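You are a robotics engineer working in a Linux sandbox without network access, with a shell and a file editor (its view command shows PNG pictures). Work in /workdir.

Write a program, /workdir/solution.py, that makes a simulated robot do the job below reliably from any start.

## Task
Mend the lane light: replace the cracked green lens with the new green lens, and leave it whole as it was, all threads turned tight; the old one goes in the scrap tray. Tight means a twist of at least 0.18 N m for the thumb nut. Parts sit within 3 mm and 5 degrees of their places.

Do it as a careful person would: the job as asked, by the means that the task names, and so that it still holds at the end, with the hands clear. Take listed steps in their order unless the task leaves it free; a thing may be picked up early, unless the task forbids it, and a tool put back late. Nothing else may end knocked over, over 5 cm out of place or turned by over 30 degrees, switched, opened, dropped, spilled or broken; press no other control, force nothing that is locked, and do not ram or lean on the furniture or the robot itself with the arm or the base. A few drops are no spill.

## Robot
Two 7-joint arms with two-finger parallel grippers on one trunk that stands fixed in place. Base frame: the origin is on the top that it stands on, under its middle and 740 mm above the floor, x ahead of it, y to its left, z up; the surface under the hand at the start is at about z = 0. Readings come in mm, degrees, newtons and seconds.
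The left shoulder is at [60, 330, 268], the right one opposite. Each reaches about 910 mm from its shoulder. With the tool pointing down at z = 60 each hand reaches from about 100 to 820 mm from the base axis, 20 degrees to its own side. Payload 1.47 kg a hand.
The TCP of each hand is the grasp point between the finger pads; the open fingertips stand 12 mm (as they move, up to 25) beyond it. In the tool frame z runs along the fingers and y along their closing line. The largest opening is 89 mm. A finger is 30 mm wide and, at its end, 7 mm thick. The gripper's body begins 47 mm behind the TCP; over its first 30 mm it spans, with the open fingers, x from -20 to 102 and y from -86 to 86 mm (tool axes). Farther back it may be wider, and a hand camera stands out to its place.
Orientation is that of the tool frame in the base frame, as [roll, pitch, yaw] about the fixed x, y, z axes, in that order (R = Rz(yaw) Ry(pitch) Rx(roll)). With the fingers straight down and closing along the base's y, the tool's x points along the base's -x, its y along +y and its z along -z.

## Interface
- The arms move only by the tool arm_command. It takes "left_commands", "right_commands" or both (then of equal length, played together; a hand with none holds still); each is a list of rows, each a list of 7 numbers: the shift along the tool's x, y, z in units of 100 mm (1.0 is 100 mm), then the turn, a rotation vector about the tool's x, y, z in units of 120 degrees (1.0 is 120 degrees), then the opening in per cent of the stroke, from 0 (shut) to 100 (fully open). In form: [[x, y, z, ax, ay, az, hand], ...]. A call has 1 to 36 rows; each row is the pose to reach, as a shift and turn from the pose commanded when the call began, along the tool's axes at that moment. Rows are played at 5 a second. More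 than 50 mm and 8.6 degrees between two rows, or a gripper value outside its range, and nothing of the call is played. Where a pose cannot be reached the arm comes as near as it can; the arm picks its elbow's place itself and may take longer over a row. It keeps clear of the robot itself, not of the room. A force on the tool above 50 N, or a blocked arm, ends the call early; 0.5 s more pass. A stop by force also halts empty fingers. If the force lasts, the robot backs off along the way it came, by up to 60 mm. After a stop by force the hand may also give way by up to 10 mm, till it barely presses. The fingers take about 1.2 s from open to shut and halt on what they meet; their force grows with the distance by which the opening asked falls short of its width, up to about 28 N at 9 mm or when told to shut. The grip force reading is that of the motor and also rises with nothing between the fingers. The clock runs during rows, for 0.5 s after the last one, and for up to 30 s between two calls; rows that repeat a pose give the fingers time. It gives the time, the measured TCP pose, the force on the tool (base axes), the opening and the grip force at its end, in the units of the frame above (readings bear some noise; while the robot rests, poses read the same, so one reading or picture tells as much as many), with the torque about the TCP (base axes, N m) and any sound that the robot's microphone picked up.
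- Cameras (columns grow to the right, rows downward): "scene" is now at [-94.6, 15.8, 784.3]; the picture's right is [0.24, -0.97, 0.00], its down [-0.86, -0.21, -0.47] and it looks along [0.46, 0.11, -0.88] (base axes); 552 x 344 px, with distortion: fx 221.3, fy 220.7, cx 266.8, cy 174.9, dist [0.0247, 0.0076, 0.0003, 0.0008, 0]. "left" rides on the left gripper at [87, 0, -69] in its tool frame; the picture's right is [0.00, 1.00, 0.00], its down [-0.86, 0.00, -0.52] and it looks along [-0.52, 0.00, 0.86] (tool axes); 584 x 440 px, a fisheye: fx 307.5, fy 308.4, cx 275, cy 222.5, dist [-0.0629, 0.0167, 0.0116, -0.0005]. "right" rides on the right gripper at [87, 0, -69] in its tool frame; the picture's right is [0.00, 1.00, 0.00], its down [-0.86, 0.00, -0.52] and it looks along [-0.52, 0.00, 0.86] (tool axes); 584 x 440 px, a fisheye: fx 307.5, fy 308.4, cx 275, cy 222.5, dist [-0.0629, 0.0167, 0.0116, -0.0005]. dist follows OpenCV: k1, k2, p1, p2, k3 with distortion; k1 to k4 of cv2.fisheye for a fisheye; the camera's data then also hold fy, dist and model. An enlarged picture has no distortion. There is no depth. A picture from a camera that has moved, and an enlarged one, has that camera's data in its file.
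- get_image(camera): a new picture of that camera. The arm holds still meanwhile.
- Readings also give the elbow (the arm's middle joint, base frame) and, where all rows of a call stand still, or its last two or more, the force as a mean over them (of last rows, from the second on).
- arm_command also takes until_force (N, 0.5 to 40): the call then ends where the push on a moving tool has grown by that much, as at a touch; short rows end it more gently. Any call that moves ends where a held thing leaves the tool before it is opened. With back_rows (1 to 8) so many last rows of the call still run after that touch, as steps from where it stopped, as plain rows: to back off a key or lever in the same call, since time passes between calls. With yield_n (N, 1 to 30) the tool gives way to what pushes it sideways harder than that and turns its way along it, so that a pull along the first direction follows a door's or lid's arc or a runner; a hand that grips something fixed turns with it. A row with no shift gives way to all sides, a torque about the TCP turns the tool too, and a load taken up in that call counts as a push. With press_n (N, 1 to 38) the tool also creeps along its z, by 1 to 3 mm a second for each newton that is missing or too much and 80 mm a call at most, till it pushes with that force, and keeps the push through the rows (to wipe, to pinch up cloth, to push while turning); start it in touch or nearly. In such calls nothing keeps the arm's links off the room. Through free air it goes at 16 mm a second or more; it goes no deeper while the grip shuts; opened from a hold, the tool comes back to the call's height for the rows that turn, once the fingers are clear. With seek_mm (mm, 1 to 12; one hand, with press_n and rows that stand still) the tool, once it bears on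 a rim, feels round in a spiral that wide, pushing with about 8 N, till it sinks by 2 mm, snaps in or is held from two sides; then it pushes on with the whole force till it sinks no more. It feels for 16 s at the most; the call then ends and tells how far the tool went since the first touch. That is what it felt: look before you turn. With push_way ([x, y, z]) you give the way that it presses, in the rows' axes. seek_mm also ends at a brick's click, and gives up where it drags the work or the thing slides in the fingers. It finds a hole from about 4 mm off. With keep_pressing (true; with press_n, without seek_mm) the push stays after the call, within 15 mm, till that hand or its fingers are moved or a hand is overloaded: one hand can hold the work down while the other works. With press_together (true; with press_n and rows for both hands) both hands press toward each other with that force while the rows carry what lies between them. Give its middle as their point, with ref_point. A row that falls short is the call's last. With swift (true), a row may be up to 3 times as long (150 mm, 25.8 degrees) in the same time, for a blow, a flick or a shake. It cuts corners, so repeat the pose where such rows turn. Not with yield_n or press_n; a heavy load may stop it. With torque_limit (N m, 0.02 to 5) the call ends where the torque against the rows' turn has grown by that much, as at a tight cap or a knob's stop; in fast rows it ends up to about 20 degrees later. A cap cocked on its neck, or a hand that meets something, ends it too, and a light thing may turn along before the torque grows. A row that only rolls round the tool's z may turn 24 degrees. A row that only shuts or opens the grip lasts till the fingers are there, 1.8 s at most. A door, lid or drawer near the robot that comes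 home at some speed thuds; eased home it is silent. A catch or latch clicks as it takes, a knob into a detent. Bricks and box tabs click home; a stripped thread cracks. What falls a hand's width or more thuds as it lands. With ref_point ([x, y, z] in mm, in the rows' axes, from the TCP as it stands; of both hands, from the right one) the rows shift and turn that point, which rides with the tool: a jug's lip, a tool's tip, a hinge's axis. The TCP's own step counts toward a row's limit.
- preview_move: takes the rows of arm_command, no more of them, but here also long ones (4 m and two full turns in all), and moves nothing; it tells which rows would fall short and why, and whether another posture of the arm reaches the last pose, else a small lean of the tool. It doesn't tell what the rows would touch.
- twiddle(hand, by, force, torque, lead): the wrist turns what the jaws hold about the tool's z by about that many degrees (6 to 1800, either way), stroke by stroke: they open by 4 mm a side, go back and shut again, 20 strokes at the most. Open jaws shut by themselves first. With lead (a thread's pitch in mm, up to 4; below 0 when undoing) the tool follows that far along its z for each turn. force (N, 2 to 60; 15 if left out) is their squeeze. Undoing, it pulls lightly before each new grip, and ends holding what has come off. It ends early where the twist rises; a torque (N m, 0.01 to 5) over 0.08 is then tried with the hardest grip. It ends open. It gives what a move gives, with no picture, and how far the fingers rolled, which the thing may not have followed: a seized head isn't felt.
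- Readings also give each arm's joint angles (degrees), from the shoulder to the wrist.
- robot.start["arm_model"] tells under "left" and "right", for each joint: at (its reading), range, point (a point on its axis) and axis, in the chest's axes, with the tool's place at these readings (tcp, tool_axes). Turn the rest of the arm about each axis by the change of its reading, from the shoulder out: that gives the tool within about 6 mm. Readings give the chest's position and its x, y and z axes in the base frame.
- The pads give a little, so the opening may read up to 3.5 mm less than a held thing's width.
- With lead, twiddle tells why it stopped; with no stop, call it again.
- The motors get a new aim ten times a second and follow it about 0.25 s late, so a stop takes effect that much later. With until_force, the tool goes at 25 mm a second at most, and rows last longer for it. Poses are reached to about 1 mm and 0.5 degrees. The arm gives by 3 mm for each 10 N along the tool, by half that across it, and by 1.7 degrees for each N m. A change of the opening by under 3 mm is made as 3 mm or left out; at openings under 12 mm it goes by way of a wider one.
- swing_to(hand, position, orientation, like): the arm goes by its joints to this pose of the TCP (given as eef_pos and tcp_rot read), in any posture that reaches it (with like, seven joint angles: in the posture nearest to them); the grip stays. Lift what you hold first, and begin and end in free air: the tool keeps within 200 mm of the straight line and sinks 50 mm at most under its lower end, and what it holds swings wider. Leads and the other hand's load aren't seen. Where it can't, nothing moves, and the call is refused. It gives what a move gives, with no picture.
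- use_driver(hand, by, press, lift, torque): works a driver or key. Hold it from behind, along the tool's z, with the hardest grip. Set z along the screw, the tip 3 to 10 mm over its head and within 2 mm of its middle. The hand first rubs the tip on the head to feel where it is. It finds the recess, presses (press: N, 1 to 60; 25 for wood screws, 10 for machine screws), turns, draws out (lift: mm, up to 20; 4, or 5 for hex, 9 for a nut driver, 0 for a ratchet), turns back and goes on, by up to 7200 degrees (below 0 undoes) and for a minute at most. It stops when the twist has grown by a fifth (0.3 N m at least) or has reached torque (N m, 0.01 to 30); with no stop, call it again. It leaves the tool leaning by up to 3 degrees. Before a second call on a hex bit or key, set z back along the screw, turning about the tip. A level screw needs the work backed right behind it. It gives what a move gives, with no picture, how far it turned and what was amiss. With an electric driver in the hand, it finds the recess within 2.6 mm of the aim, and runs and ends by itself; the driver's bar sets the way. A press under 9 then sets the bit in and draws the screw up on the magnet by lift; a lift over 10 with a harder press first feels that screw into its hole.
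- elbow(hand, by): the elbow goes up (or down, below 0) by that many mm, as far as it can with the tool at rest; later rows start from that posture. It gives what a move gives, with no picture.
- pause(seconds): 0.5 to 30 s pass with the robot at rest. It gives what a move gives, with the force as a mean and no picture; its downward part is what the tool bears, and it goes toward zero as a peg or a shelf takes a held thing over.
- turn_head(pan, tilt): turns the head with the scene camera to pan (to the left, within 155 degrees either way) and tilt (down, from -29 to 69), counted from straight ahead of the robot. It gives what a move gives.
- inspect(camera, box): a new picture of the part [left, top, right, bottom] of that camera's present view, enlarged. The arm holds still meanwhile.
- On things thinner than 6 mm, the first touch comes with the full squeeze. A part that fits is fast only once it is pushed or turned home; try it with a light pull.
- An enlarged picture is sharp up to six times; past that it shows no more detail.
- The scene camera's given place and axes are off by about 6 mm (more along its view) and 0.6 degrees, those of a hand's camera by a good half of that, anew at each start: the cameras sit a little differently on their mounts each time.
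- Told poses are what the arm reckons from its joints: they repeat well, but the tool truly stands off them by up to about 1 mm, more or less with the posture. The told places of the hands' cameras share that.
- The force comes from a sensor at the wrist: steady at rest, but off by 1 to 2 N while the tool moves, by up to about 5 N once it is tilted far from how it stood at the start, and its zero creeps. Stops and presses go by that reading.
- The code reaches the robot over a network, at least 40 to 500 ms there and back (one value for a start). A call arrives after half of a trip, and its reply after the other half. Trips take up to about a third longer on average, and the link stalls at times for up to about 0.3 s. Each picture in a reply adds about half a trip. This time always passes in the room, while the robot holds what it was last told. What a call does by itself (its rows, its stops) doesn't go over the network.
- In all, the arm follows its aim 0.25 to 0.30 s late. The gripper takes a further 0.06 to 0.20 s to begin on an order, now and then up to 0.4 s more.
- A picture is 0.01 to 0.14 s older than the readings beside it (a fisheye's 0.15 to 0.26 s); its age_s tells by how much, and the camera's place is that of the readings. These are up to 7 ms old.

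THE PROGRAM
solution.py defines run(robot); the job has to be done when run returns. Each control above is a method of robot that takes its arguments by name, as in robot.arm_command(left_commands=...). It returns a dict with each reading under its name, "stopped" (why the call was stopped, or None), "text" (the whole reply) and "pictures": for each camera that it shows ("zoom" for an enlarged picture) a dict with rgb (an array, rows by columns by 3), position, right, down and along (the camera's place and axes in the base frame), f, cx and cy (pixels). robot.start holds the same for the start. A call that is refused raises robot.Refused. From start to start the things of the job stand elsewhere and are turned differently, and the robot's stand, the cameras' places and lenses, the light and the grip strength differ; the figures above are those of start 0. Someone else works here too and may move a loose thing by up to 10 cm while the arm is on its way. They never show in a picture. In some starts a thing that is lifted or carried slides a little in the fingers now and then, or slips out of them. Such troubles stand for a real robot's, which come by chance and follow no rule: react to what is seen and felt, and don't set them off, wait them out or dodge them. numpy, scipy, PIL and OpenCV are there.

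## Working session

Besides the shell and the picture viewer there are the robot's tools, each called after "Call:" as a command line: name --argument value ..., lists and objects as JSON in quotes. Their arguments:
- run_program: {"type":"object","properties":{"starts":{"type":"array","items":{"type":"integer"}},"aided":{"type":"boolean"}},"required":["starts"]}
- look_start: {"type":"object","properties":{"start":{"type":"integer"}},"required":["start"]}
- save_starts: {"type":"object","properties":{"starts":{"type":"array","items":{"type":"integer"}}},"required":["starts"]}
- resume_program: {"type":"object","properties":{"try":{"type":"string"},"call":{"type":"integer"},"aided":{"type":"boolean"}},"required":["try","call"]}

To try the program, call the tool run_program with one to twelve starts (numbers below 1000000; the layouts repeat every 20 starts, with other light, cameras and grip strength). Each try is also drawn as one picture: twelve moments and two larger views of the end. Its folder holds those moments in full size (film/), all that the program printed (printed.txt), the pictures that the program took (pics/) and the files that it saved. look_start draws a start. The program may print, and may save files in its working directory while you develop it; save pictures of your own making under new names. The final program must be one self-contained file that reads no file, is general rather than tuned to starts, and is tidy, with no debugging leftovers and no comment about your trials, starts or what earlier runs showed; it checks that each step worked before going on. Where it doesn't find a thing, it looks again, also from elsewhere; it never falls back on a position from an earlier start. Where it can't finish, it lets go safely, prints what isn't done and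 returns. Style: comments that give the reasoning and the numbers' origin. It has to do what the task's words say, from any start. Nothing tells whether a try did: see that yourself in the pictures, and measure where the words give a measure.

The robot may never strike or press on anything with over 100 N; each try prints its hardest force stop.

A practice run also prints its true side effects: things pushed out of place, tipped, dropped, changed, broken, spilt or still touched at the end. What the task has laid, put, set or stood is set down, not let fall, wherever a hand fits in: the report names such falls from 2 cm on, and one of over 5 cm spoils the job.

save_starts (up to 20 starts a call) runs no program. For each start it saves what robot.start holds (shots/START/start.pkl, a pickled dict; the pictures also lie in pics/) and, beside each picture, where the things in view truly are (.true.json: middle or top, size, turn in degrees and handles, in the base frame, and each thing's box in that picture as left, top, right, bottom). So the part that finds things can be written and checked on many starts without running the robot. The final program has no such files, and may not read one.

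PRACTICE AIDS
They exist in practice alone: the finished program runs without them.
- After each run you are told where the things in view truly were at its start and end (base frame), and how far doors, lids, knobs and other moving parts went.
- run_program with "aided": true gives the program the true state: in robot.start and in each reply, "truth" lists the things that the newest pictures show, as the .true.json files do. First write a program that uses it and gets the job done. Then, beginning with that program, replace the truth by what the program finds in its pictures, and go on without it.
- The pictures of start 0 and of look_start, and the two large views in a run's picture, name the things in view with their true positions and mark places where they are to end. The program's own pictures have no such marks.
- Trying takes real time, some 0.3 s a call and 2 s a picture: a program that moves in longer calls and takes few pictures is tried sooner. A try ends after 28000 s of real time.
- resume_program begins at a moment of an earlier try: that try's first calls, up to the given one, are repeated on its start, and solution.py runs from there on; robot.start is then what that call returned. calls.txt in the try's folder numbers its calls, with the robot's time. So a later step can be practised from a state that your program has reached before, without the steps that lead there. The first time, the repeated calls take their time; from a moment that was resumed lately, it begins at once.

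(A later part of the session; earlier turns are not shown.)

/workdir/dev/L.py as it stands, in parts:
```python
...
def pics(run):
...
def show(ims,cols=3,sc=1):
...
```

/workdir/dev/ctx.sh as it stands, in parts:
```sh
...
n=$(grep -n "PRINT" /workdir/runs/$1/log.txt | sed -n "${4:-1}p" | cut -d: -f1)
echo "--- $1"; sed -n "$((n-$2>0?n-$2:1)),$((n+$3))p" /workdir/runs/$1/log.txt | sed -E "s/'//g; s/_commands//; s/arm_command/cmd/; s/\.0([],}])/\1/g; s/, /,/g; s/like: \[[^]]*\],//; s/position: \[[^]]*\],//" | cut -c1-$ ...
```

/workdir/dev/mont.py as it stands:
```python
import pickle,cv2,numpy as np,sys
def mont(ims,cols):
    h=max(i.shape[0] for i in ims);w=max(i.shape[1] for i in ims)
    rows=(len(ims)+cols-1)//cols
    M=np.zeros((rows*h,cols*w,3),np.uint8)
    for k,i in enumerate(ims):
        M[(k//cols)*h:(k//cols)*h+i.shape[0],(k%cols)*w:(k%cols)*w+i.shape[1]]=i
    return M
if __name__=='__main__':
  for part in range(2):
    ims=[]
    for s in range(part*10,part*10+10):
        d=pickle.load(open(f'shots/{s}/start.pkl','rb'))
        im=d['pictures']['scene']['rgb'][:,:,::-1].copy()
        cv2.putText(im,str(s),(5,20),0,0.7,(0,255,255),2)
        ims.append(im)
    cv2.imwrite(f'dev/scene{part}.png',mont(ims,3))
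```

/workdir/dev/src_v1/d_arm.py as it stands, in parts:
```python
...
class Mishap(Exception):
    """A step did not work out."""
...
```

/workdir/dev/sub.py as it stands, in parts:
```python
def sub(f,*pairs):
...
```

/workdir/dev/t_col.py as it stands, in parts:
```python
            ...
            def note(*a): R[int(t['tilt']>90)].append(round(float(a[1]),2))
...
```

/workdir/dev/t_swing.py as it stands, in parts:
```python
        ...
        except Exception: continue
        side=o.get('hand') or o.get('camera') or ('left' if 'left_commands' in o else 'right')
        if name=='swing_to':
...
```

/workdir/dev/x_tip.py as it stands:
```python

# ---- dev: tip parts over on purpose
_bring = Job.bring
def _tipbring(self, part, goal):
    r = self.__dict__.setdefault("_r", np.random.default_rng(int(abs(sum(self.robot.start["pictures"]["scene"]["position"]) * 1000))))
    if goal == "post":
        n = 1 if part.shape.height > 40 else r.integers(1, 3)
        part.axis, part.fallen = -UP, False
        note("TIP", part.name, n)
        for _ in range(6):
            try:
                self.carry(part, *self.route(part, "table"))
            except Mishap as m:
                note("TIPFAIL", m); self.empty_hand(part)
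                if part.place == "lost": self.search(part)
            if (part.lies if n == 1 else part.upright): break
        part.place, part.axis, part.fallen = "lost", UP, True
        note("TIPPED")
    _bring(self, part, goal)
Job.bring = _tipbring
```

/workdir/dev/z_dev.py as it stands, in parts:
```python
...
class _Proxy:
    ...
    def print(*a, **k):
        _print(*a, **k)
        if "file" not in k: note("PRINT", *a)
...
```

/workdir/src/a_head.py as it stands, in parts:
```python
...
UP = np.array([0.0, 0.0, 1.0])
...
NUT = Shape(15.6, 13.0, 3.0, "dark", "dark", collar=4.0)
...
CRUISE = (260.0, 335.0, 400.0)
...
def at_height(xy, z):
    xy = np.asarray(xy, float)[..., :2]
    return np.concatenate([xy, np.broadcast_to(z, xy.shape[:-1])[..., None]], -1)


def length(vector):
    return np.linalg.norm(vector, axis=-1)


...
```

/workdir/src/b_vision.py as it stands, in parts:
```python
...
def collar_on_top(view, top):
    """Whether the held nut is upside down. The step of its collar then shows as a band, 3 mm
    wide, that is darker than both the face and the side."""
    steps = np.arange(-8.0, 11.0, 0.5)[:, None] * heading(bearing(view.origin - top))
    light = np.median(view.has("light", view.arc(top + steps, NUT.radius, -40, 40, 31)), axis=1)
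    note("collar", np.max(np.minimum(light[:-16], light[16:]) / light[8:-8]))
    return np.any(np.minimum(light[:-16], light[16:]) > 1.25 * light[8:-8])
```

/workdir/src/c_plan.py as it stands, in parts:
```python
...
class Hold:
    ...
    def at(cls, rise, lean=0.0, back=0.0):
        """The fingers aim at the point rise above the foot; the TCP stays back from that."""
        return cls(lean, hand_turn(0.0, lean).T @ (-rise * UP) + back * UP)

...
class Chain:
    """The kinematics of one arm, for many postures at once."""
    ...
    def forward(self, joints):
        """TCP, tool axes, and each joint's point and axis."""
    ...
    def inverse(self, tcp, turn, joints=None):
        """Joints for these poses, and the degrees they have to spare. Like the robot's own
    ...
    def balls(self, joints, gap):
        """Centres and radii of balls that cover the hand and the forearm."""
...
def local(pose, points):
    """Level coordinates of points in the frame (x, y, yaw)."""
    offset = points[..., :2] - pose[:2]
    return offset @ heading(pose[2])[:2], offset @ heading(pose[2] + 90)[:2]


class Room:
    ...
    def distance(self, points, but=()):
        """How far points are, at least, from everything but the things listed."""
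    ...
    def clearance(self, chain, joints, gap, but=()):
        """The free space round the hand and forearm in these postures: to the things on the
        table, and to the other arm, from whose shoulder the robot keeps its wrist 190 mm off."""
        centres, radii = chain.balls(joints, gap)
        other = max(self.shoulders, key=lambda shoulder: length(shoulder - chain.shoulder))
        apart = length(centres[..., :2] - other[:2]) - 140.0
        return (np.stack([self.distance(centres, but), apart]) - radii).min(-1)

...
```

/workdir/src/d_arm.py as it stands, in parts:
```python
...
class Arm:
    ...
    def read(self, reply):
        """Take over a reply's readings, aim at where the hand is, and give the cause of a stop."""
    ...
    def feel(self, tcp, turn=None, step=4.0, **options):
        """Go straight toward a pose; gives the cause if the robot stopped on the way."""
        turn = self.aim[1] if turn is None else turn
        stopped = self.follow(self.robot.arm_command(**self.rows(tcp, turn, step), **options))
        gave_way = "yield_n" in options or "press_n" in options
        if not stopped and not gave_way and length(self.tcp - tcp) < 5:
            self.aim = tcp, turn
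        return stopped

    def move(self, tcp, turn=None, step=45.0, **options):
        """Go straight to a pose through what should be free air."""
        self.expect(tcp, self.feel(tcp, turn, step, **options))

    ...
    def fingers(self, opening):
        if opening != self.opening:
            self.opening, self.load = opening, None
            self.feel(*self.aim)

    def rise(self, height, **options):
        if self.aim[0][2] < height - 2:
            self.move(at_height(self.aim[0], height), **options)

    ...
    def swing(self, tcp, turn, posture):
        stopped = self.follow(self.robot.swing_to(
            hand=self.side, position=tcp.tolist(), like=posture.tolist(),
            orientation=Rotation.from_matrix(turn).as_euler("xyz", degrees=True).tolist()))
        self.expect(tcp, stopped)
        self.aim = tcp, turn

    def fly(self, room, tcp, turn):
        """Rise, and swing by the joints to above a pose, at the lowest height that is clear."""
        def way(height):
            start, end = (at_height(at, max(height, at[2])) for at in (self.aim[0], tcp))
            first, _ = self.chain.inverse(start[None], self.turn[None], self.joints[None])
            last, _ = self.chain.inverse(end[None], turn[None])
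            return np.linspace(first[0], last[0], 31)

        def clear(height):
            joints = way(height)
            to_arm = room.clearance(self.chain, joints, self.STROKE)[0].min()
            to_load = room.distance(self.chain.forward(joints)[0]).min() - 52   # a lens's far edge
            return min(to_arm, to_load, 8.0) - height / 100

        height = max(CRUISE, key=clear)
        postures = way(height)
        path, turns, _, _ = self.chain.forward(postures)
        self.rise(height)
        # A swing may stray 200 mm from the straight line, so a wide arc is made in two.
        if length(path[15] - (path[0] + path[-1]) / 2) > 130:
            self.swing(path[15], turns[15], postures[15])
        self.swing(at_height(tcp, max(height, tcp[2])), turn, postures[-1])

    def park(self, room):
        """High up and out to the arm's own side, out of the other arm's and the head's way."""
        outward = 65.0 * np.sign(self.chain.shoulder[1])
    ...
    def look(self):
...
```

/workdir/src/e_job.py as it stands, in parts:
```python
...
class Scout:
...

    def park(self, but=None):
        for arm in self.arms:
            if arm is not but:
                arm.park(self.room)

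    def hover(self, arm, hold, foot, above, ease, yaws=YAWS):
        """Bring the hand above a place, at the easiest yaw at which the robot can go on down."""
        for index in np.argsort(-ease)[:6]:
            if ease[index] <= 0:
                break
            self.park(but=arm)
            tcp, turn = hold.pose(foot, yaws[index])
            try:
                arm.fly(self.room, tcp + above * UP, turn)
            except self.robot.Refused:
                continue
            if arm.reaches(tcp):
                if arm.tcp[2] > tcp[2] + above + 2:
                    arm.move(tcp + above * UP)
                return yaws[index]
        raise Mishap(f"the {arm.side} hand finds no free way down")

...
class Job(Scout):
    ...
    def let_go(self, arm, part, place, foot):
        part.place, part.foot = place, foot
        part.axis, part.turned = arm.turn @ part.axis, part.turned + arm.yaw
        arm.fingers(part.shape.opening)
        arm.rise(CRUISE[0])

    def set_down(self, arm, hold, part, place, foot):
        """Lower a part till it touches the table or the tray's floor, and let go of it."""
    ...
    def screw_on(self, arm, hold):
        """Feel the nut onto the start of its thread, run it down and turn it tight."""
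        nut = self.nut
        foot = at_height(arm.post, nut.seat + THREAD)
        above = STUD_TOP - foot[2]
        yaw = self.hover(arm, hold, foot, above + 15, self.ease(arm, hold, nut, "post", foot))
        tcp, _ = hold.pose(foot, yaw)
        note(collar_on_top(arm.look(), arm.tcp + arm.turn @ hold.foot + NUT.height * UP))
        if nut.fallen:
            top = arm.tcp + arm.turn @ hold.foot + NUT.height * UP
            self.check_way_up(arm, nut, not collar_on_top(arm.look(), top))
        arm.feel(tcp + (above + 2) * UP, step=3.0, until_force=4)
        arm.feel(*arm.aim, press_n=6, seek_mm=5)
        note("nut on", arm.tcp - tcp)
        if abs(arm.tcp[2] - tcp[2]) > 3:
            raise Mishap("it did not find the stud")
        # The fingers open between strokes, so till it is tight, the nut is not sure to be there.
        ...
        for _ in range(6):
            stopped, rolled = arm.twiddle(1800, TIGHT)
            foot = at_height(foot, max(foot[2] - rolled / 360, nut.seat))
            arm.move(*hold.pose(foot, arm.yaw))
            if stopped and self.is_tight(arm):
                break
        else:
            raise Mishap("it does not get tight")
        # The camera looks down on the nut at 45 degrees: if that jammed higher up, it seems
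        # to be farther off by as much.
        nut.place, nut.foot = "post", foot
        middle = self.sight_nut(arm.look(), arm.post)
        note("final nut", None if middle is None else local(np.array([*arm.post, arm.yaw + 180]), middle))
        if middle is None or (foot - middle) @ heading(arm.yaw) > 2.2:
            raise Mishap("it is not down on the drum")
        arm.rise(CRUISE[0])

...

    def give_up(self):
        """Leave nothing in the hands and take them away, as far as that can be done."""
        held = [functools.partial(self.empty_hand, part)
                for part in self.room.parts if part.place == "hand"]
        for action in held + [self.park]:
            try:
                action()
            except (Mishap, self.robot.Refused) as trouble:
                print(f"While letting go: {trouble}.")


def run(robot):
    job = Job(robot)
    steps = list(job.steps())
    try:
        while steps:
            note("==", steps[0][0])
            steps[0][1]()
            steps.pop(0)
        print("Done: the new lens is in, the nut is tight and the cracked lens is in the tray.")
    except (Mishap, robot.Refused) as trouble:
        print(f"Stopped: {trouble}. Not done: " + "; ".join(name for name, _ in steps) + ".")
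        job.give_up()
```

```bash
cd /workdir && for d in runs/01[0-4]*; do echo -n "$(basename $d): "; grep -E "twiddle|nut on|final nut" $d/log.txt | sed -E "s/.*'by': (-?)[0-9]+.* p \[[^,]*, [^,]*, ([0-9.]+)\].*rolled (-?[0-9.]+) ?(STOP)?.*/\3\4/; s/.*nut on \[.* +(-?[0-9.]+) *\]/on(\1)/; s/.*final nut \(np.float64\((-?[0-9]+\.[0-9]).*/F\1/; s/.*final nut None/FNone/" | head -12 | paste -sd' ' | cut -c1-170; done
```

```text
010_start0: 
011_start0: -860.0 -760.0 -720.0STOP on(6.2) 1080.0 900.0 126.0STOP [605] final nut [309.9   30.66 187.  ] [309.92  30.16]
011_start10: -870.0 -720.0 -720.0STOP on(6.1) 1170.0 900.0 83.0STOP [662] final nut [ 309.26 -119.25  187.  ] [ 309.26 -120.01]
011_start11: -1030.0 -730.0 -540.0STOP on(5.7) 1000.0 900.0 262.0STOP [685] final nut [ 309.5  -170.28  187.  ] [ 309.76 -170.23]
011_start14: -1010.0 -720.0 -540.0STOP on(5.6) 1030.0 900.0 206.0STOP [663] final nut [ 310.33 -170.89  187.  ] [ 310.39 -171.02]
011_start2: -940.0 -720.0 -550.0STOP on(6.3) 1090.0 900.0 132.0STOP [628] final nut [260.25 -70.87 187.  ] [260.2  -70.47]
011_start3: -860.0 -900.0 -540.0STOP
011_start4: -790.0 -720.0 -720.0STOP
011_start5: -990.0 -720.0 -540.0STOP
011_start6: -880.0 -720.0 -720.0STOP
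011_start7: -1030.0 -740.0 -540.0STOP on(5.9) 930.0 900.0 299.0STOP [709] final nut [309.88  29.45 187.  ] [309.97  29.76]
011_start8: -860.0 -720.0 -720.0STOP
011_start9: -970.0 -720.0 -540.0STOP
012_start12: -790.0 -710.0 -720.0STOP on(-0.3) 1150.0 940.0 62.0STOP [772] final nut [-0.22 -0.4 ]
012_start13: -990.0 -720.0 -540.0STOP on(0.2) 1050.0 900.0 207.0STOP [773] final nut [0.18 0.51]
012_start15: -850.0 -720.0 -720.0STOP on(-1.) 950.0 900.0 308.0STOP [757] final nut [-0.42 -0.41]
012_start16: -800.0 -720.0 -720.0STOP on(-2.2) 1210.0 930.0 20.0STOP [701] final nut [ 0.4  -0.16]
012_start17: -920.0 -720.0 -530.0STOP on(-0.3) 1060.0 900.0 183.0STOP [686] final nut [-0.33 -0.14]
012_start19: -910.0 -720.0 -540.0STOP on(0.) 1140.0 900.0 108.0STOP [701] final nut [ 0.11 -0.07]
012_start3: -860.0 -900.0 -540.0STOP on(0.2) 1100.0 900.0 132.0STOP [700] final nut [1.11 0.41]
012_start4: -790.0 -720.0 -720.0STOP on(-0.2) 1210.0 887.0STOP [707] final nut [-0.63  0.18]
012_start5: -990.0 -720.0 -540.0STOP on(0.4) 1070.0 900.0 183.0STOP [739] final nut [-0.06  0.16]
012_start6: -880.0 -720.0 -720.0STOP on(0.) 1160.0 900.0 84.0STOP [752] final nut [-0.74  0.08]
012_start8: -860.0 -720.0 -720.0STOP on(-0.1) 1120.0 900.0 108.0STOP [693] final nut [ 0.55 -0.88]
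012_start9: -970.0 -720.0 -540.0STOP on(-0.3) 1050.0 900.0 205.0STOP [749] final nut [ 0.16 -0.18]
013_start0: -860.0 -760.0 -720.0STOP
013_start1: -940.0 -720.0 -530.0STOP
013_start10: -870.0 -720.0 -720.0STOP on(0.5) 1170.0 900.0 62.0STOP F-2.3
013_start11: -1030.0 -730.0 -540.0STOP on(-0.8) 1200.0 900.0 40.0STOP F-0.6
013_start2: -940.0 -730.0 -530.0STOP
013_start7: -1030.0 -730.0 -540.0STOP
014_start0: -860.0 -760.0 -720.0STOP on(0.4) 1060.0 900.0 189.0STOP F0.2
014_start1: -940.0 -900.0 -360.0STOP
014_start10: -870.0 -720.0 -720.0STOP on(-0.6) 1160.0 900.0 83.0STOP F0.2
014_start2: -940.0 -730.0 -540.0STOP on(0.2) 960.0 900.0 290.0STOP F0.0
014_start4: -790.0 -710.0 -730.0STOP on(0.5) 1210.0 887.0STOP FNone -790.0 -710.0 -720.0STOP on(0.6) 1210.0
014_start5: -990.0 -720.0 -540.0STOP
014_start6: -880.0 -720.0 -720.0STOP
014_start7: -1030.0 -740.0 -540.0STOP
```

```bash
cd /workdir && python - <<'E'
import sys; sys.path.insert(0,'dev')
from sub import sub
sub('src/d_arm.py',
("    def fly(self","    def park(self"),
'''    def fly(self, room, tcp, turn):
        """Rise, and swing by the joints to above a pose, at the lowest height that is clear."""
        def way(height):
            start, end = (at_height(at, max(height, at[2])) for at in (self.aim[0], tcp))
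            first, spare = self.chain.inverse(start[None], self.turn[None], self.joints[None])
            last, spare_there = self.chain.inverse(end[None], turn[None])
            joints = np.linspace(first[0], last[0], 31)
            to_arm = room.clearance(self.chain, joints, self.STROKE)[0].min()
            to_load = room.distance(self.chain.forward(joints)[0]).min() - 52   # a lens's far edge
            return min(to_arm, to_load, *spare, *spare_there, 8.0) - height / 100, height, joints

        _, height, postures = max(map(way, CRUISE), key=lambda one: one[0])
        path, turns, _, _ = self.chain.forward(postures)
        path[-1], turns[-1] = at_height(tcp, max(height, tcp[2])), turn
        self.rise(height)
        # A swing may stray 200 mm from the straight line, so a wide arc is made in two.
        wide = length(path[15] - (path[0] + path[-1]) / 2) > 130
        for first, last in [(0, 15), (15, 30)] if wide else [(0, 30)]:
            try:
                self.swing(path[last], turns[last], postures[last])
            except self.robot.Refused:      # then the same way is felt along, piece by piece
                for index in range(first + 3, last + 1, 3):
                    self.move(path[index], turns[index], until_force=15)

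''')
sub('src/e_job.py',
'''            try:
                arm.fly(self.room, tcp + above * UP, turn)
            except self.robot.Refused:
                continue
''','''            arm.fly(self.room, tcp + above * UP, turn)
''',
"        note(collar_on_top(arm.look(), arm.tcp + arm.turn @ hold.foot + NUT.height * UP))\n","",
("        # The camera looks down on the nut at 45","        arm.rise(CRUISE[0])\n\n    def is_tight"),
'''        nut.place, nut.foot = "post", foot
        note("final nut", foot[2] - nut.seat)
        if foot[2] > nut.seat + 1.5:        # by the turns it took, it has jammed on the way
            raise Mishap("it is not down on the drum")
''',
("    def give_up","def run("),
'''    def give_up(self):
        """Leave nothing in the hands and take them away, as far as that can be done."""
        arm, _ = self.grip

        def lower():        # the last resort: onto whatever is below
            if arm.holding:
                arm.feel(at_height(arm.tcp, 0.0), step=15.0, until_force=4)
                arm.fingers(arm.STROKE)

        held = [functools.partial(self.empty_hand, part)
                for part in self.room.parts if part.place == "hand"]
        for action in held + [lower, self.park]:
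            try:
                action()
            except (Mishap, self.robot.Refused) as trouble:
                print(f"While letting go: {trouble}.")


''')
E
dev/build.sh dev dev/x_tip.py
```

```text
1403 solution.py
```

Call:
run_program --starts '[1,4,5,6,7]' --aided true

```text
start 1: the program ran to its end; ended at 892 s after 334 calls; force stops 4, the hardest at 79 N; side effects: none; picture: runs/015_start1/film.png
truly, at the start (base frame, mm): green lens middle [260.0, -115.0, 21.0], turned -134.0 degrees; red lens middle [310.0, -20.0, 119.0], turned -90.0 degrees; number drum middle [310.0, -20.0, 155.0], turned -90.0 degrees; thumb nut middle [310.0, -20.0, 178.0], turned -90.0 degrees; cracked green lens middle [310.0, -20.0, 77.0], turned -90.0 degrees; scrap tray top [310.0, 290.0, 4.0], turned -90.0 degrees; leaflet middle [544.0, -201.0, 133.0], turned -74.0 degrees; scrap tray middle [310.0, 290.0, 18.0], turned -90.0 degrees
truly, at the end (base frame, mm): green lens middle [67.0, -56.0, 28.0], turned 140.0 degrees; red lens middle [160.0, -44.0, 21.0], turned -129.0 degrees; number drum middle [185.0, 105.0, 15.0], turned -20.0 degrees; thumb nut middle [436.0, 106.0, 9.0], turned 95.0 degrees; cracked green lens middle [310.0, 290.0, 25.0], turned -130.0 degrees; scrap tray top [310.0, 290.0, 4.0], turned -90.0 degrees
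The new lens: the left hand met something.
The new lens: the left hand met something.
The new lens: the left hand met something.
The new lens: the left hand met something.
The new lens: it did not come down on a free place.
The new lens: it did not come down on a free place.
The new lens: it did not come down on a free place.
The new lens: it did not come down on a free place.
The new lens: it did not come down on a free place.
The new lens: it did not come down on a free place.
The new lens: it did not come down on a free place.
The new lens: it did not come down on a free place.
The new lens: it did not come down on a free place.
The new lens: it did not come down on a free place.
The new lens: it did not come down on a free place.
The new lens: it did not come down on a free place.
The new lens: it did not come down on a free place.
The new lens: it did not come down on a free place.
The new lens: it did not come down on a free place.
The new lens: it did not come down on a free place.
The new lens: it did not come down on a free place.
The new lens: it did not come down on a free place.
The new lens: it did not come down on a free place.
The new lens: it did not come down on a free place.
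Stopped: the new lens could not be brought to the post. Not done: fit the new lens; fit the red lens; fit the number drum; screw on the thumb nut; take the hands away.
While letting go: it did not come down on a free place.

start 4: the program ran to its end; ended at 1443 s after 564 calls; force stops 0; side effects: none; picture: runs/015_start4/film.png
truly, at the start (base frame, mm): green lens middle [412.0, 245.0, 21.0], turned 125.0 degrees; red lens middle [325.0, 127.0, 119.0], turned 45.0 degrees; number drum middle [325.0, 127.0, 155.0], turned 45.0 degrees; thumb nut middle [325.0, 127.0, 178.0], turned 45.0 degrees; cracked green lens middle [325.0, 127.0, 77.0], turned 45.0 degrees; scrap tray top [106.0, -92.0, 4.0], turned 45.0 degrees; scrap tray middle [106.0, -92.0, 18.0], turned 45.0 degrees; leaflet middle [318.0, 503.0, 133.0], turned 45.0 degrees
truly, at the end (base frame, mm): green lens middle [326.0, 127.0, 77.0], turned -57.0 degrees; red lens middle [326.0, 127.0, 119.0], turned 60.0 degrees; number drum middle [326.0, 127.0, 155.0], turned 43.0 degrees; thumb nut middle [325.0, 127.0, 178.0], turned 56.0 degrees; cracked green lens middle [107.0, -91.0, 25.0], turned 31.0 degrees; scrap tray top [106.0, -92.0, 4.0], turned 45.0 degrees; leaflet middle [318.0, 503.0, 133.0], turned 45.0 degrees
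The cracked lens: it slipped out of the fingers.
The new lens: it slipped out of the fingers.
The new lens: the left hand met something.
The new lens: it slipped out of the fingers.
The new lens: it slipped out of the fingers.
Done: the new lens is in, the nut is tight and the cracked lens is in the tray.

start 5: the program ran to its end; ended at 1279 s after 513 calls; force stops 0; side effects: none; picture: runs/015_start5/film.png
truly, at the start (base frame, mm): green lens middle [194.0, -16.0, 21.0], turned -28.0 degrees; red lens middle [210.0, -120.0, 119.0], turned -90.0 degrees; number drum middle [210.0, -120.0, 155.0], turned -90.0 degrees; thumb nut middle [210.0, -120.0, 178.0], turned -90.0 degrees; cracked green lens middle [210.0, -120.0, 77.0], turned -90.0 degrees; scrap tray top [210.0, 190.0, 4.0], turned -90.0 degrees; leaflet middle [413.0, -377.0, 133.0], turned -93.0 degrees
truly, at the end (base frame, mm): green lens middle [210.0, -119.0, 77.0], turned -146.0 degrees; red lens middle [210.0, -119.0, 119.0], turned -135.0 degrees; number drum middle [210.0, -120.0, 155.0], turned 90.0 degrees; thumb nut middle [210.0, -120.0, 178.0], turned 91.0 degrees; cracked green lens middle [207.0, 187.0, 25.0], turned -100.0 degrees; scrap tray top [210.0, 190.0, 4.0], turned -90.0 degrees
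The number drum: it is upside down.
The thumb nut: it is upside down.
Done: the new lens is in, the nut is tight and the cracked lens is in the tray.

start 6: the program ran to its end; ended at 1261 s after 512 calls; force stops 0; side effects: none; picture: runs/015_start6/film.png
truly, at the start (base frame, mm): green lens middle [252.0, 50.0, 21.0], turned -46.0 degrees; red lens middle [260.0, -70.0, 119.0], turned -90.0 degrees; number drum middle [260.0, -70.0, 155.0], turned -90.0 degrees; thumb nut middle [260.0, -70.0, 178.0], turned -90.0 degrees; cracked green lens middle [260.0, -70.0, 77.0], turned -90.0 degrees; scrap tray top [260.0, 240.0, 4.0], turned -90.0 degrees; leaflet middle [429.0, -315.0, 133.0], turned -90.0 degrees; scrap tray middle [260.0, 240.0, 18.0], turned -90.0 degrees
truly, at the end (base frame, mm): green lens middle [260.0, -71.0, 77.0], turned 5.0 degrees; red lens middle [260.0, -70.0, 119.0], turned 143.0 degrees; number drum middle [260.0, -70.0, 155.0], turned -90.0 degrees; thumb nut middle [260.0, -70.0, 178.0], turned -65.0 degrees; cracked green lens middle [262.0, 240.0, 25.0], turned -105.0 degrees; scrap tray top [260.0, 240.0, 4.0], turned -90.0 degrees
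The number drum: it is upside down.
The thumb nut: it slipped out of the fingers.
Done: the new lens is in, the nut is tight and the cracked lens is in the tray.

start 7: the program ran to its end; ended at 1191 s after 385 calls; force stops 0; side effects: none; picture: runs/015_start7/film.png
truly, at the start (base frame, mm): green lens middle [191.0, 21.0, 21.0], turned 60.0 degrees; red lens middle [310.0, 30.0, 119.0], turned -90.0 degrees; number drum middle [310.0, 30.0, 155.0], turned -90.0 degrees; thumb nut middle [310.0, 30.0, 178.0], turned -90.0 degrees; cracked green lens middle [310.0, 30.0, 77.0], turned -90.0 degrees; scrap tray top [310.0, 340.0, 4.0], turned -90.0 degrees; leaflet middle [509.0, -74.0, 133.0], turned -80.0 degrees; scrap tray middle [310.0, 340.0, 18.0], turned -90.0 degrees
truly, at the end (base frame, mm): green lens middle [311.0, 30.0, 77.0], turned -177.0 degrees; red lens middle [310.0, 31.0, 119.0], turned -116.0 degrees; number drum middle [310.0, 30.0, 155.0], turned -89.0 degrees; thumb nut middle [310.0, 30.0, 178.0], turned -149.0 degrees; cracked green lens middle [306.0, 341.0, 25.0], turned 10.0 degrees; scrap tray top [310.0, 340.0, 4.0], turned -90.0 degrees
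Done: the new lens is in, the nut is tight and the cracked lens is in the tray.
```

```bash
cd /workdir && grep -n -E "REFUSED|STOP|PRINT|TIP|route" runs/015_start1/log.txt | grep -v "at a touch\|touched" | sed -E "s/'//g; s/_commands//; s/arm_command/cmd/; s/\.0([],}])/\1/g; s/, /,/g" | cut -c1-260 | head -40
```

```text
100:[112] route thumb nut right 0.0 0.0 table [435.19 104.42   0.  ]
112:[311]   # 83 twiddle {hand: right,by: -1800,force: 20,torque: 0.6,lead: -1} p [310.3,-20.2,209.6] gap 30.7 F [-0.2,0.1,-0.3] rolled -540.0 STOP it has come off its thread and is still held
118:[326]   # 89 cmd {right: [0,-0,0.75,0],until_force: 4} p [435.7,104.9,28.6] gap 30.7 F [-0.1,0,0.4] STOP stopped in row 18 (right hand): the force on the tool changed by as much as was asked; the commanded pose now lies on the rows line,as far along as the
124:[330] route number drum right 0.0 0.0 table [185.19 104.42   0.  ]
137:[353]   # 103 cmd {right: [0,-0,0.75,0],until_force: 4} p [185.6,105.1,29] gap 55.2 F [0.3,0.2,0.6] STOP stopped in row 17 (right hand): the force on the tool changed by as much as was asked; the commanded pose now lies on the rows line,as far along as the
143:[357] route red lens right 0.0 0.0 table [160.19 -45.58   0.  ]
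153:[378]   # 115 cmd {right: [-0,-0,0.75,0],until_force: 4} p [160.4,-45.3,43.9] gap 55.2 F [-0.2,0.1,0.6] STOP stopped in row 17 (right hand): the force on the tool changed by as much as was asked; the commanded pose now lies on the rows line,as far along as
159:[382] route cracked lens left 40.0 40.0 tray [311.23 290.04   4.  ]
178:[415]   # 132 cmd {left: [0.71,-0,0.84,0],until_force: 4} p [316.4,290.4,35.1] gap 55.2 F [-0.3,-0.3,0.6] STOP stopped in row 26 (left hand): the force on the tool changed by as much as was asked; the commanded pose now lies on the rows line,as far along a
183:[419] TIP new lens 1
185:[419] route new lens right 40.0 -50.0 table [535.19 104.42   0.  ]
197:[437] TIPFAIL it is not between the fingers
211:[456] route new lens right 40.0 -50.0 table [535.19 104.42   0.  ]
225:[486]   # 165 cmd {right: [-0.57,-0,0.48,0],until_force: 4} p [526.5,101.5,32.1] gap 53.9 F [-0.3,-0.5,0.5] STOP stopped in row 18 (right hand): the force on the tool changed by as much as was asked; the commanded pose now lies on the rows line,as far alon
229:[490] TIPPED
244:[504] route new lens left 40.0 -50.0 table [ 310.19 -195.58    0.  ]
256:[529]   # 188 cmd {left: [-1.3,-0,1.09,0]} p [306.6,-201.5,193.8] gap 53.9 F [-1.9,1,3.2] STOP stopped in row 4 (left hand): the force on the tool passed its limit at 79 N (the readings are from after the stop); the commanded pose is now the measured one
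257:[529] PRINT The new lens: the left hand met something.
262:[539]   # 193 cmd {left: [-1.3,-0,1.09,0]} p [300.2,-200.3,176.3] gap 53.9 F [-0.6,0.4,-1.6] STOP stopped in row 4 (left hand): the force on the tool passed its limit at 50 N (the readings are from after the stop); the commanded pose is now the measured on
263:[539] PRINT The new lens: the left hand met something.
268:[549]   # 198 cmd {left: [-1.3,-0,1.09,0]} p [304.7,-193.8,120.8] gap 53.9 F [-0.2,-0.4,-0.6] STOP stopped in row 5 (left hand): the force on the tool passed its limit at 60 N (the readings are from after the stop); the commanded pose is now the measured o
269:[549] PRINT The new lens: the left hand met something.
274:[562]   # 203 cmd {left: [-1.3,-0,1.09,0]} p [304,-195,110.4] gap 53.9 F [-0.3,-0.3,-0.9] STOP stopped in row 5 (left hand): the force on the tool passed its limit at 50 N (the readings are from after the stop); the commanded pose is now the measured one
275:[562] PRINT The new lens: the left hand met something.
281:[576]   # 209 cmd {left: [-0.57,-0,0.48,0],until_force: 4} p [303.5,-193.8,92.1] gap 53.9 F [-0.9,-0.8,-0.2] STOP stopped in row 2 (left hand): the force on the tool changed by as much as was asked; the commanded pose now lies on the rows line,as far along
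283:[576] PRINT The new lens: it did not come down on a free place.
289:[591]   # 215 cmd {left: [-0.57,-0,0.48,0],until_force: 4} p [304.3,-192.6,90.2] gap 53.9 F [-1,-0.9,0] STOP stopped in row 2 (left hand): the force on the tool changed by as much as was asked; the commanded pose now lies on the rows line,as far along as t
291:[591] PRINT The new lens: it did not come down on a free place.
297:[606]   # 221 cmd {left: [-0.57,-0,0.48,0],until_force: 4} p [304.6,-192.5,89.5] gap 53.9 F [-1.1,-0.5,-0.3] STOP stopped in row 2 (left hand): the force on the tool changed by as much as was asked; the commanded pose now lies on the rows line,as far along
299:[606] PRINT The new lens: it did not come down on a free place.
305:[621]   # 227 cmd {left: [-0.57,-0,0.48,0],until_force: 4} p [304.5,-192.8,88.8] gap 53.9 F [-1.1,0.1,-0.6] STOP stopped in row 3 (left hand): the force on the tool changed by as much as was asked; the commanded pose now lies on the rows line,as far along 
307:[621] PRINT The new lens: it did not come down on a free place.
313:[636]   # 233 cmd {left: [-0.57,-0,0.48,0],until_force: 4} p [304.6,-192.5,88.5] gap 53.9 F [-0.8,0,-0.4] STOP stopped in row 3 (left hand): the force on the tool changed by as much as was asked; the commanded pose now lies on the rows line,as far along as
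315:[636] PRINT The new lens: it did not come down on a free place.
321:[651]   # 239 cmd {left: [-0.57,-0,0.48,0],until_force: 4} p [305.1,-192.3,88.8] gap 53.9 F [-0.8,-0.1,-0.4] STOP stopped in row 3 (left hand): the force on the tool changed by as much as was asked; the commanded pose now lies on the rows line,as far along
323:[651] PRINT The new lens: it did not come down on a free place.
329:[666]   # 245 cmd {left: [-0.57,-0,0.48,0],until_force: 4} p [304.4,-192.5,87.5] gap 53.9 F [-1.1,0,-0.4] STOP stopped in row 3 (left hand): the force on the tool changed by as much as was asked; the commanded pose now lies on the rows line,as far along as
331:[666] PRINT The new lens: it did not come down on a free place.
337:[681]   # 251 cmd {left: [-0.57,-0,0.48,0],until_force: 4} p [304.9,-192.5,87.7] gap 53.9 F [-1.1,0,-0.4] STOP stopped in row 3 (left hand): the force on the tool changed by as much as was asked; the commanded pose now lies on the rows line,as far along as
339:[681] PRINT The new lens: it did not come down on a free place.
```

View /workdir/runs/015_start1/film.png

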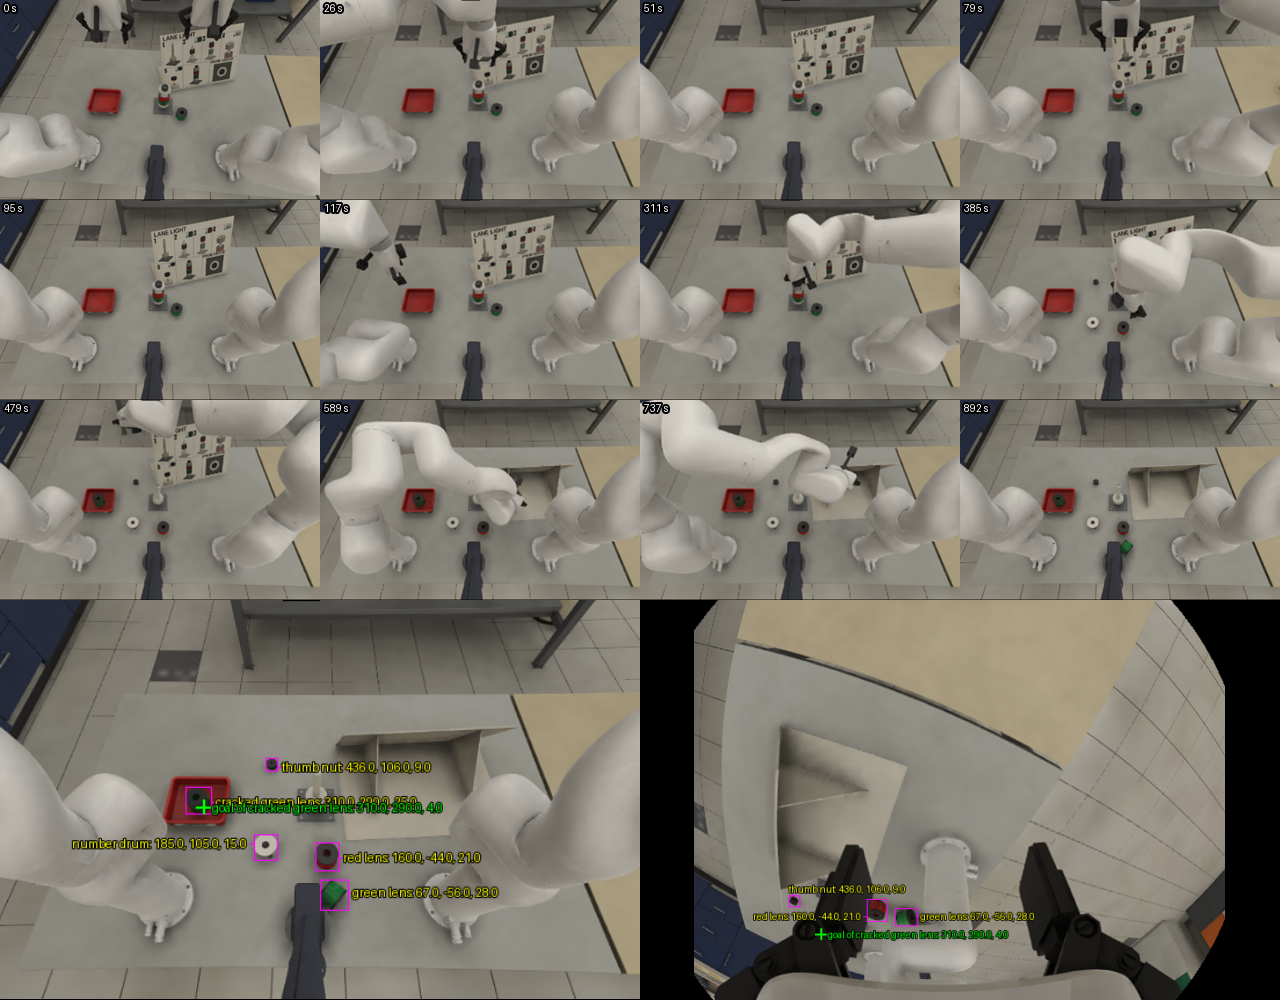

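```bash
cd /workdir && grep -E "leaflet" runs/015_start1/log.txt | cut -c1-150 | head; sed -n 211,256p runs/015_start1/log.txt | sed -E "s/'//g; s/_commands//; s/arm_command/cmd/; s/\.0([],}])/\1/g; s/, /,/g; s/position: \[[^]]*\],//" | cut -c1-250
```

```text
[18]       truth leaflet [544.0, -201.0, 133.0] -74.0 0
[92] leaflet [ 459.98 -224.4   284.71] 1.0
[456] route new lens right 40.0 -50.0 table [535.19 104.42   0.  ]
[461]   # 153 swing_to {hand: right,like: [30.1,-34.5,-4.2,146.9,30.3,91.4,51.3],orientation: [180,40,-30]} p [187.9,-124.7,260] gap 71.6 F [0.2,-0.2,-0.3] q [29.7,-34.5,-3.7,146.9,30.4,91.5,51.2] 
[461]   # 154 preview_move {right: [1.47,-0,1.75,80]} every row is in reach 
[463]   # 155 cmd {right: [0.86,-0,1.03,80]} p [187.9,-125.1,126.6] gap 71.6 F [0.4,0.1,-0.4] 
[463]   # 156 get_image {camera: right}  
[463] sight new lens [ 182.93 -122.91    0.  ] [0. 0. 1.] 0.97
[465]   # 157 cmd {right: [0.29,0.01,0.35,80]} p [186.9,-125.8,80.8] gap 71.6 F [0.3,0,-0.2] 
[468]   # 158 cmd {right: [0.32,-0,0.38,80],until_force: 6} p [187.5,-125.3,31.4] gap 71.6 F [0.4,-0.1,-0.3] 
[471]   # 159 cmd {right: [0,0,0,0]} p [187.5,-125.5,31.5] gap 53.9 F [0.3,-0.3,0] 
[474]   # 160 cmd {right: [-1.47,0,-1.75,0]} p [187.5,-125.5,260.1] gap 53.9 F [0.4,0,-0.8] 
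[476]   # 161 cmd {right: [-0.48,0,-0.57,0]} p [187.6,-125.6,335.4] gap 53.9 F [0.5,0.3,-1] 
[479]   # 162 swing_to {hand: right,like: [45.9,4.4,-0.7,112.6,-51.5,24.5,65.7],orientation: [180,-50,20]} p [525.8,101.5,334.5] gap 53.9 F [-0.3,-0.5,0.1] q [40.6,4.6,4.8,112.3,-51.6,25.2,65.5] 
[479]   # 163 preview_move {right: [-2.31,-0,1.94,0]} every row is in reach 
[481]   # 164 cmd {right: [-1.85,-0,1.55,0]} p [525,101.5,92.4] gap 53.9 F [-0.5,-0.3,0.2] 
[486]   # 165 cmd {right: [-0.57,-0,0.48,0],until_force: 4} p [526.5,101.5,32.1] gap 53.9 F [-0.3,-0.5,0.5] STOP stopped in row 18 (right hand): the force on the tool changed by as much as was asked; the commanded pose now lies on the rows line,as fa
[486] set down [ 0.82  0.55 -1.04]
[488]   # 166 cmd {right: [0,0,0,80]} p [525.9,101.2,31.7] gap 71.3 F [-0.2,-0.2,0.5] 
[490]   # 167 cmd {right: [1.75,-0,-1.46,80]} p [526.3,101.4,259.5] gap 71.3 F [-0.1,-0.3,0.5] 
[490] TIPPED
[491]   # 168 cmd {right: [0.58,-0,-0.48,80]} p [525.9,102,334.7] gap 71.3 F [0,-0.4,0.3] 
[494]   # 169 swing_to {hand: right,like: [-11.4,-4.9,1.5,103.7,-26.1,62,33.1],orientation: [166.1,-28.3,-30.9]} p [572.5,-498.7,399.2] gap 71.3 F [0.1,0.2,-0.3] q [-8.4,-4.9,-1.2,103.7,-26.4,61.9,33.4] 
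[497]   # 170 swing_to {hand: right,like: [-65,-14.3,0,95,0,99.3,0],orientation: [180,0,-65]} p [221.7,-674.1,449.9] gap 71.3 F [-0.2,0.1,-0.1] q [-62.9,-14.1,-1.6,94.8,-0.3,99.4,0.3] 
[500]   # 171 swing_to {hand: left,like: [-18.7,-2.3,-0.8,91.3,-0.3,91.1,-27],orientation: [-179.8,0.1,-7.5]} p [490.4,485.7,400] gap 71.3 F [0,-0.2,-0.2] q [-23.1,-2.3,3.3,91.2,-0.1,91.1,-27.3] 
[502]   # 172 swing_to {hand: left,like: [25.4,9.5,0,87.7,-0,82.7,-54.6],orientation: [180,0,-80]} p [534.5,103.4,334.4] gap 71.3 F [-0.5,-0.5,0.4] q [24.4,9.4,1.3,88,-0.2,82.5,-54.5] 
[502]   # 173 preview_move {left: [0,0,0,80]} every row is in reach 
[502]   # 174 get_image {camera: left}  
[502]       truth green lens [536,105,27] -70.0 90
[502] sight new lens [536.85 105.76   0.  ] [0.94 0.34 0.  ] 0.88
[504]   # 175 swing_to {hand: left,like: [25.2,9.9,0,99.5,-0,70.6,-54.8],orientation: [180,0,-80]} p [537.3,106.3,260.1] gap 71.3 F [-0.5,-0.2,-0.2] q [23.8,9.9,1.5,99.5,-0.3,70.6,-54.9] 
[504]   # 176 preview_move {left: [0,0,0,80]} every row is in reach 
[504]   # 177 get_image {camera: left}  
[504] sight new lens [536.64 105.07   0.  ] [0.94 0.34 0.  ] 0.89
[504] ways [0.37 0.37 0.61 0.43 0.23 0.07] 0
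[504] route new lens left 40.0 -50.0 table [ 310.19 -195.58    0.  ]
[511]   # 178 swing_to {hand: left,like: [12.4,44.9,2.5,50,22.4,117.7,39.3],orientation: [180,40,20]} p [545.4,108,260.1] gap 71.3 F [0,-0.5,0] q [13.6,44.9,-0.2,49.9,23.9,118,38.5] 
[511]   # 179 preview_move {left: [1.45,-0,1.73,80]} every row is in reach 
[513]   # 180 cmd {left: [0.84,-0,1,80]} p [545.2,108.4,128.3] gap 71.3 F [-0.1,-0.4,-0.4] 
[513]   # 181 get_image {camera: left}  
[513] sight new lens [536.66 105.42   0.  ] [0.94 0.34 0.  ] 0.93
[515]   # 182 cmd {left: [0.29,-0,0.34,80]} p [544.5,108.3,84.1] gap 71.3 F [-0.3,-0.3,-0.2] 
[518]   # 183 cmd {left: [0.32,-0,0.38,80],until_force: 6} p [545.2,108.6,34.3] gap 71.3 F [-0.3,-0.3,-0.1] 
[520]   # 184 cmd {left: [0,0,0,0]} p [545.2,108.7,34.5] gap 53.9 F [-0.3,-0.2,0.2] 
[524]   # 185 cmd {left: [-1.45,0,-1.73,0]} p [545.3,107.9,260] gap 53.9 F [-0.3,0,-0.6] 
[527]   # 186 swing_to {hand: left,like: [69.4,1.7,2,123.7,-69.4,32.8,95.4],orientation: [180,-50,-30]} p [304.3,-193.1,259.9] gap 53.9 F [-0.3,-0.3,-0.7] q [64.4,1.7,7.1,123.7,-69.9,33,95.6] 
[527]   # 187 preview_move {left: [-1.76,-0,1.48,0]} every row is in reach 
[529]   # 188 cmd {left: [-1.3,-0,1.09,0]} p [306.6,-201.5,193.8] gap 53.9 F [-1.9,1,3.2] STOP stopped in row 4 (left hand): the force on the tool passed its limit at 79 N (the readings are from after the stop); the commanded pose is now the measured
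```

```bash
cd /workdir && python - <<'E'
exec(open('dev/L.py').read())
P=pics('015_start1')
show([P[k] for k in (156,174,177,181)],cols=2,sc=0.8)
E
```

```text
(no output)
```

View /workdir/dev/v.png

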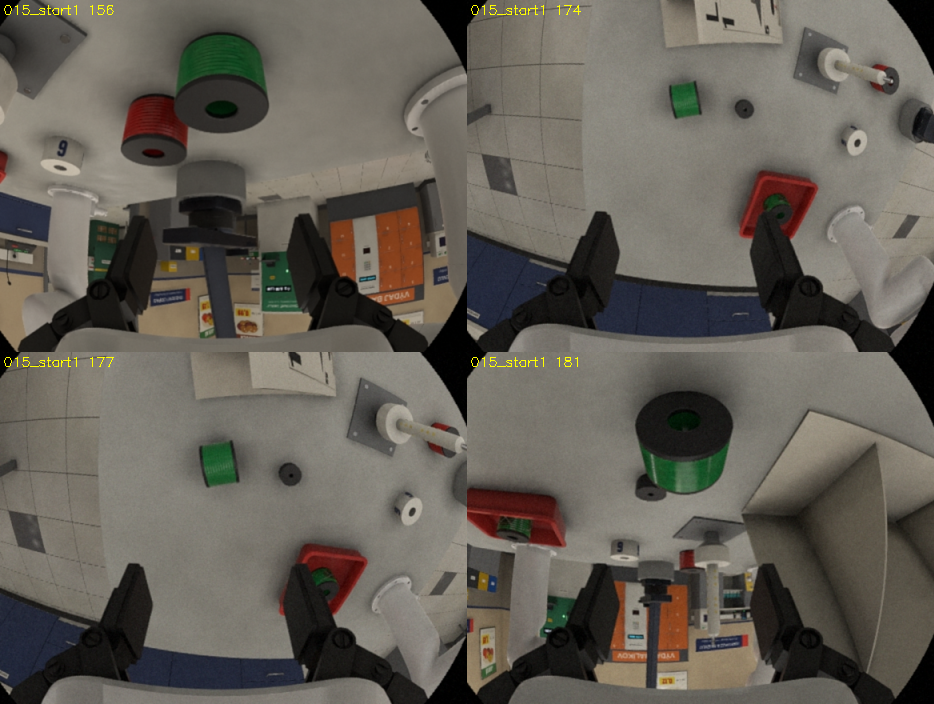

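```bash
cd /workdir && python - <<'E'
exec(open('dev/L.py').read())
st=pickle.load(open('shots/1/start.pkl','rb'))
c=Chain(st['arm_model']['left'],np.array(st['chest position']))
leaf=np.array([459.98,-224.4,284.71])
for end in ([69.4,1.7,2,123.7,-69.4,32.8,95.4],[64.4,1.7,7.1,123.7,-69.9,33,95.6]):
    J=np.linspace([13.6,44.9,-0.2,49.9,23.9,118,38.5],end,11)
    P,T,pts,_=c.forward(J); C,r=c.balls(J,54)
    u,v=local(leaf,C); s=np.radians(62.5); z=C[...,2]
    lf=(np.max([z-263,abs(u)-210,v-193,z*np.cos(s)-v*np.sin(s)],axis=0)-r)
    for p,l in zip(P,lf): print(p.round(),np.round(local(leaf,p)),l.min().round(),l.argmin())
E
grep -E "^ *18[4-8]" runs/015_start1/calls.txt | cut -c1-300; ls runs/015_start1/film
```

```text
[546. 108. 260.] [-300.  167.] 20.0 3
[545.  93. 241.] [-285.  162.] 1.0 3
[545.  79. 228.] [-272.  159.] -17.0 3
[545.  62. 224.] [-256.  155.] -29.0 3
[544.  40. 226.] [-234.  149.] -27.0 2
[539.   9. 234.] [-206.  135.] -38.0 0
[524. -31. 245.] [-171.  111.] -8.0 0
[495. -76. 256.] [-135.   71.] 33.0 6
[ 449. -123.  263.] [-101.   15.] 81.0 6
[ 385. -164.  265.] [-77. -57.] 142.0 6
[ 305. -193.  260.] [ -70. -142.] 211.0 6
[546. 108. 260.] [-300.  167.] 20.0 3
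[545.  94. 241.] [-286.  163.] 2.0 3
[545.  80. 229.] [-273.  160.] -15.0 3
[546.  64. 224.] [-257.  156.] -29.0 3
[545.  42. 226.] [-236.  150.] -27.0 3
[540.  11. 233.] [-207.  137.] -37.0 0
[525. -29. 244.] [-172.  112.] -10.0 0
[496. -75. 255.] [-135.   73.] 31.0 6
[ 450. -122.  263.] [-101.   16.] 80.0 6
[ 386. -164.  265.] [-77. -57.] 142.0 6
[ 305. -193.  260.] [ -70. -142.] 211.0 6
184 520.5 s arm_command
185 524.0 s arm_command
186 527.4 s swing_to
187 527.7 s preview_move
188 529.3 s arm_command
00_0s.png
01_26s.png
02_51s.png
03_79s.png
04_95s.png
05_117s.png
06_311s.png
07_385s.png
08_479s.png
09_589s.png
10_737s.png
11_892s.png
```

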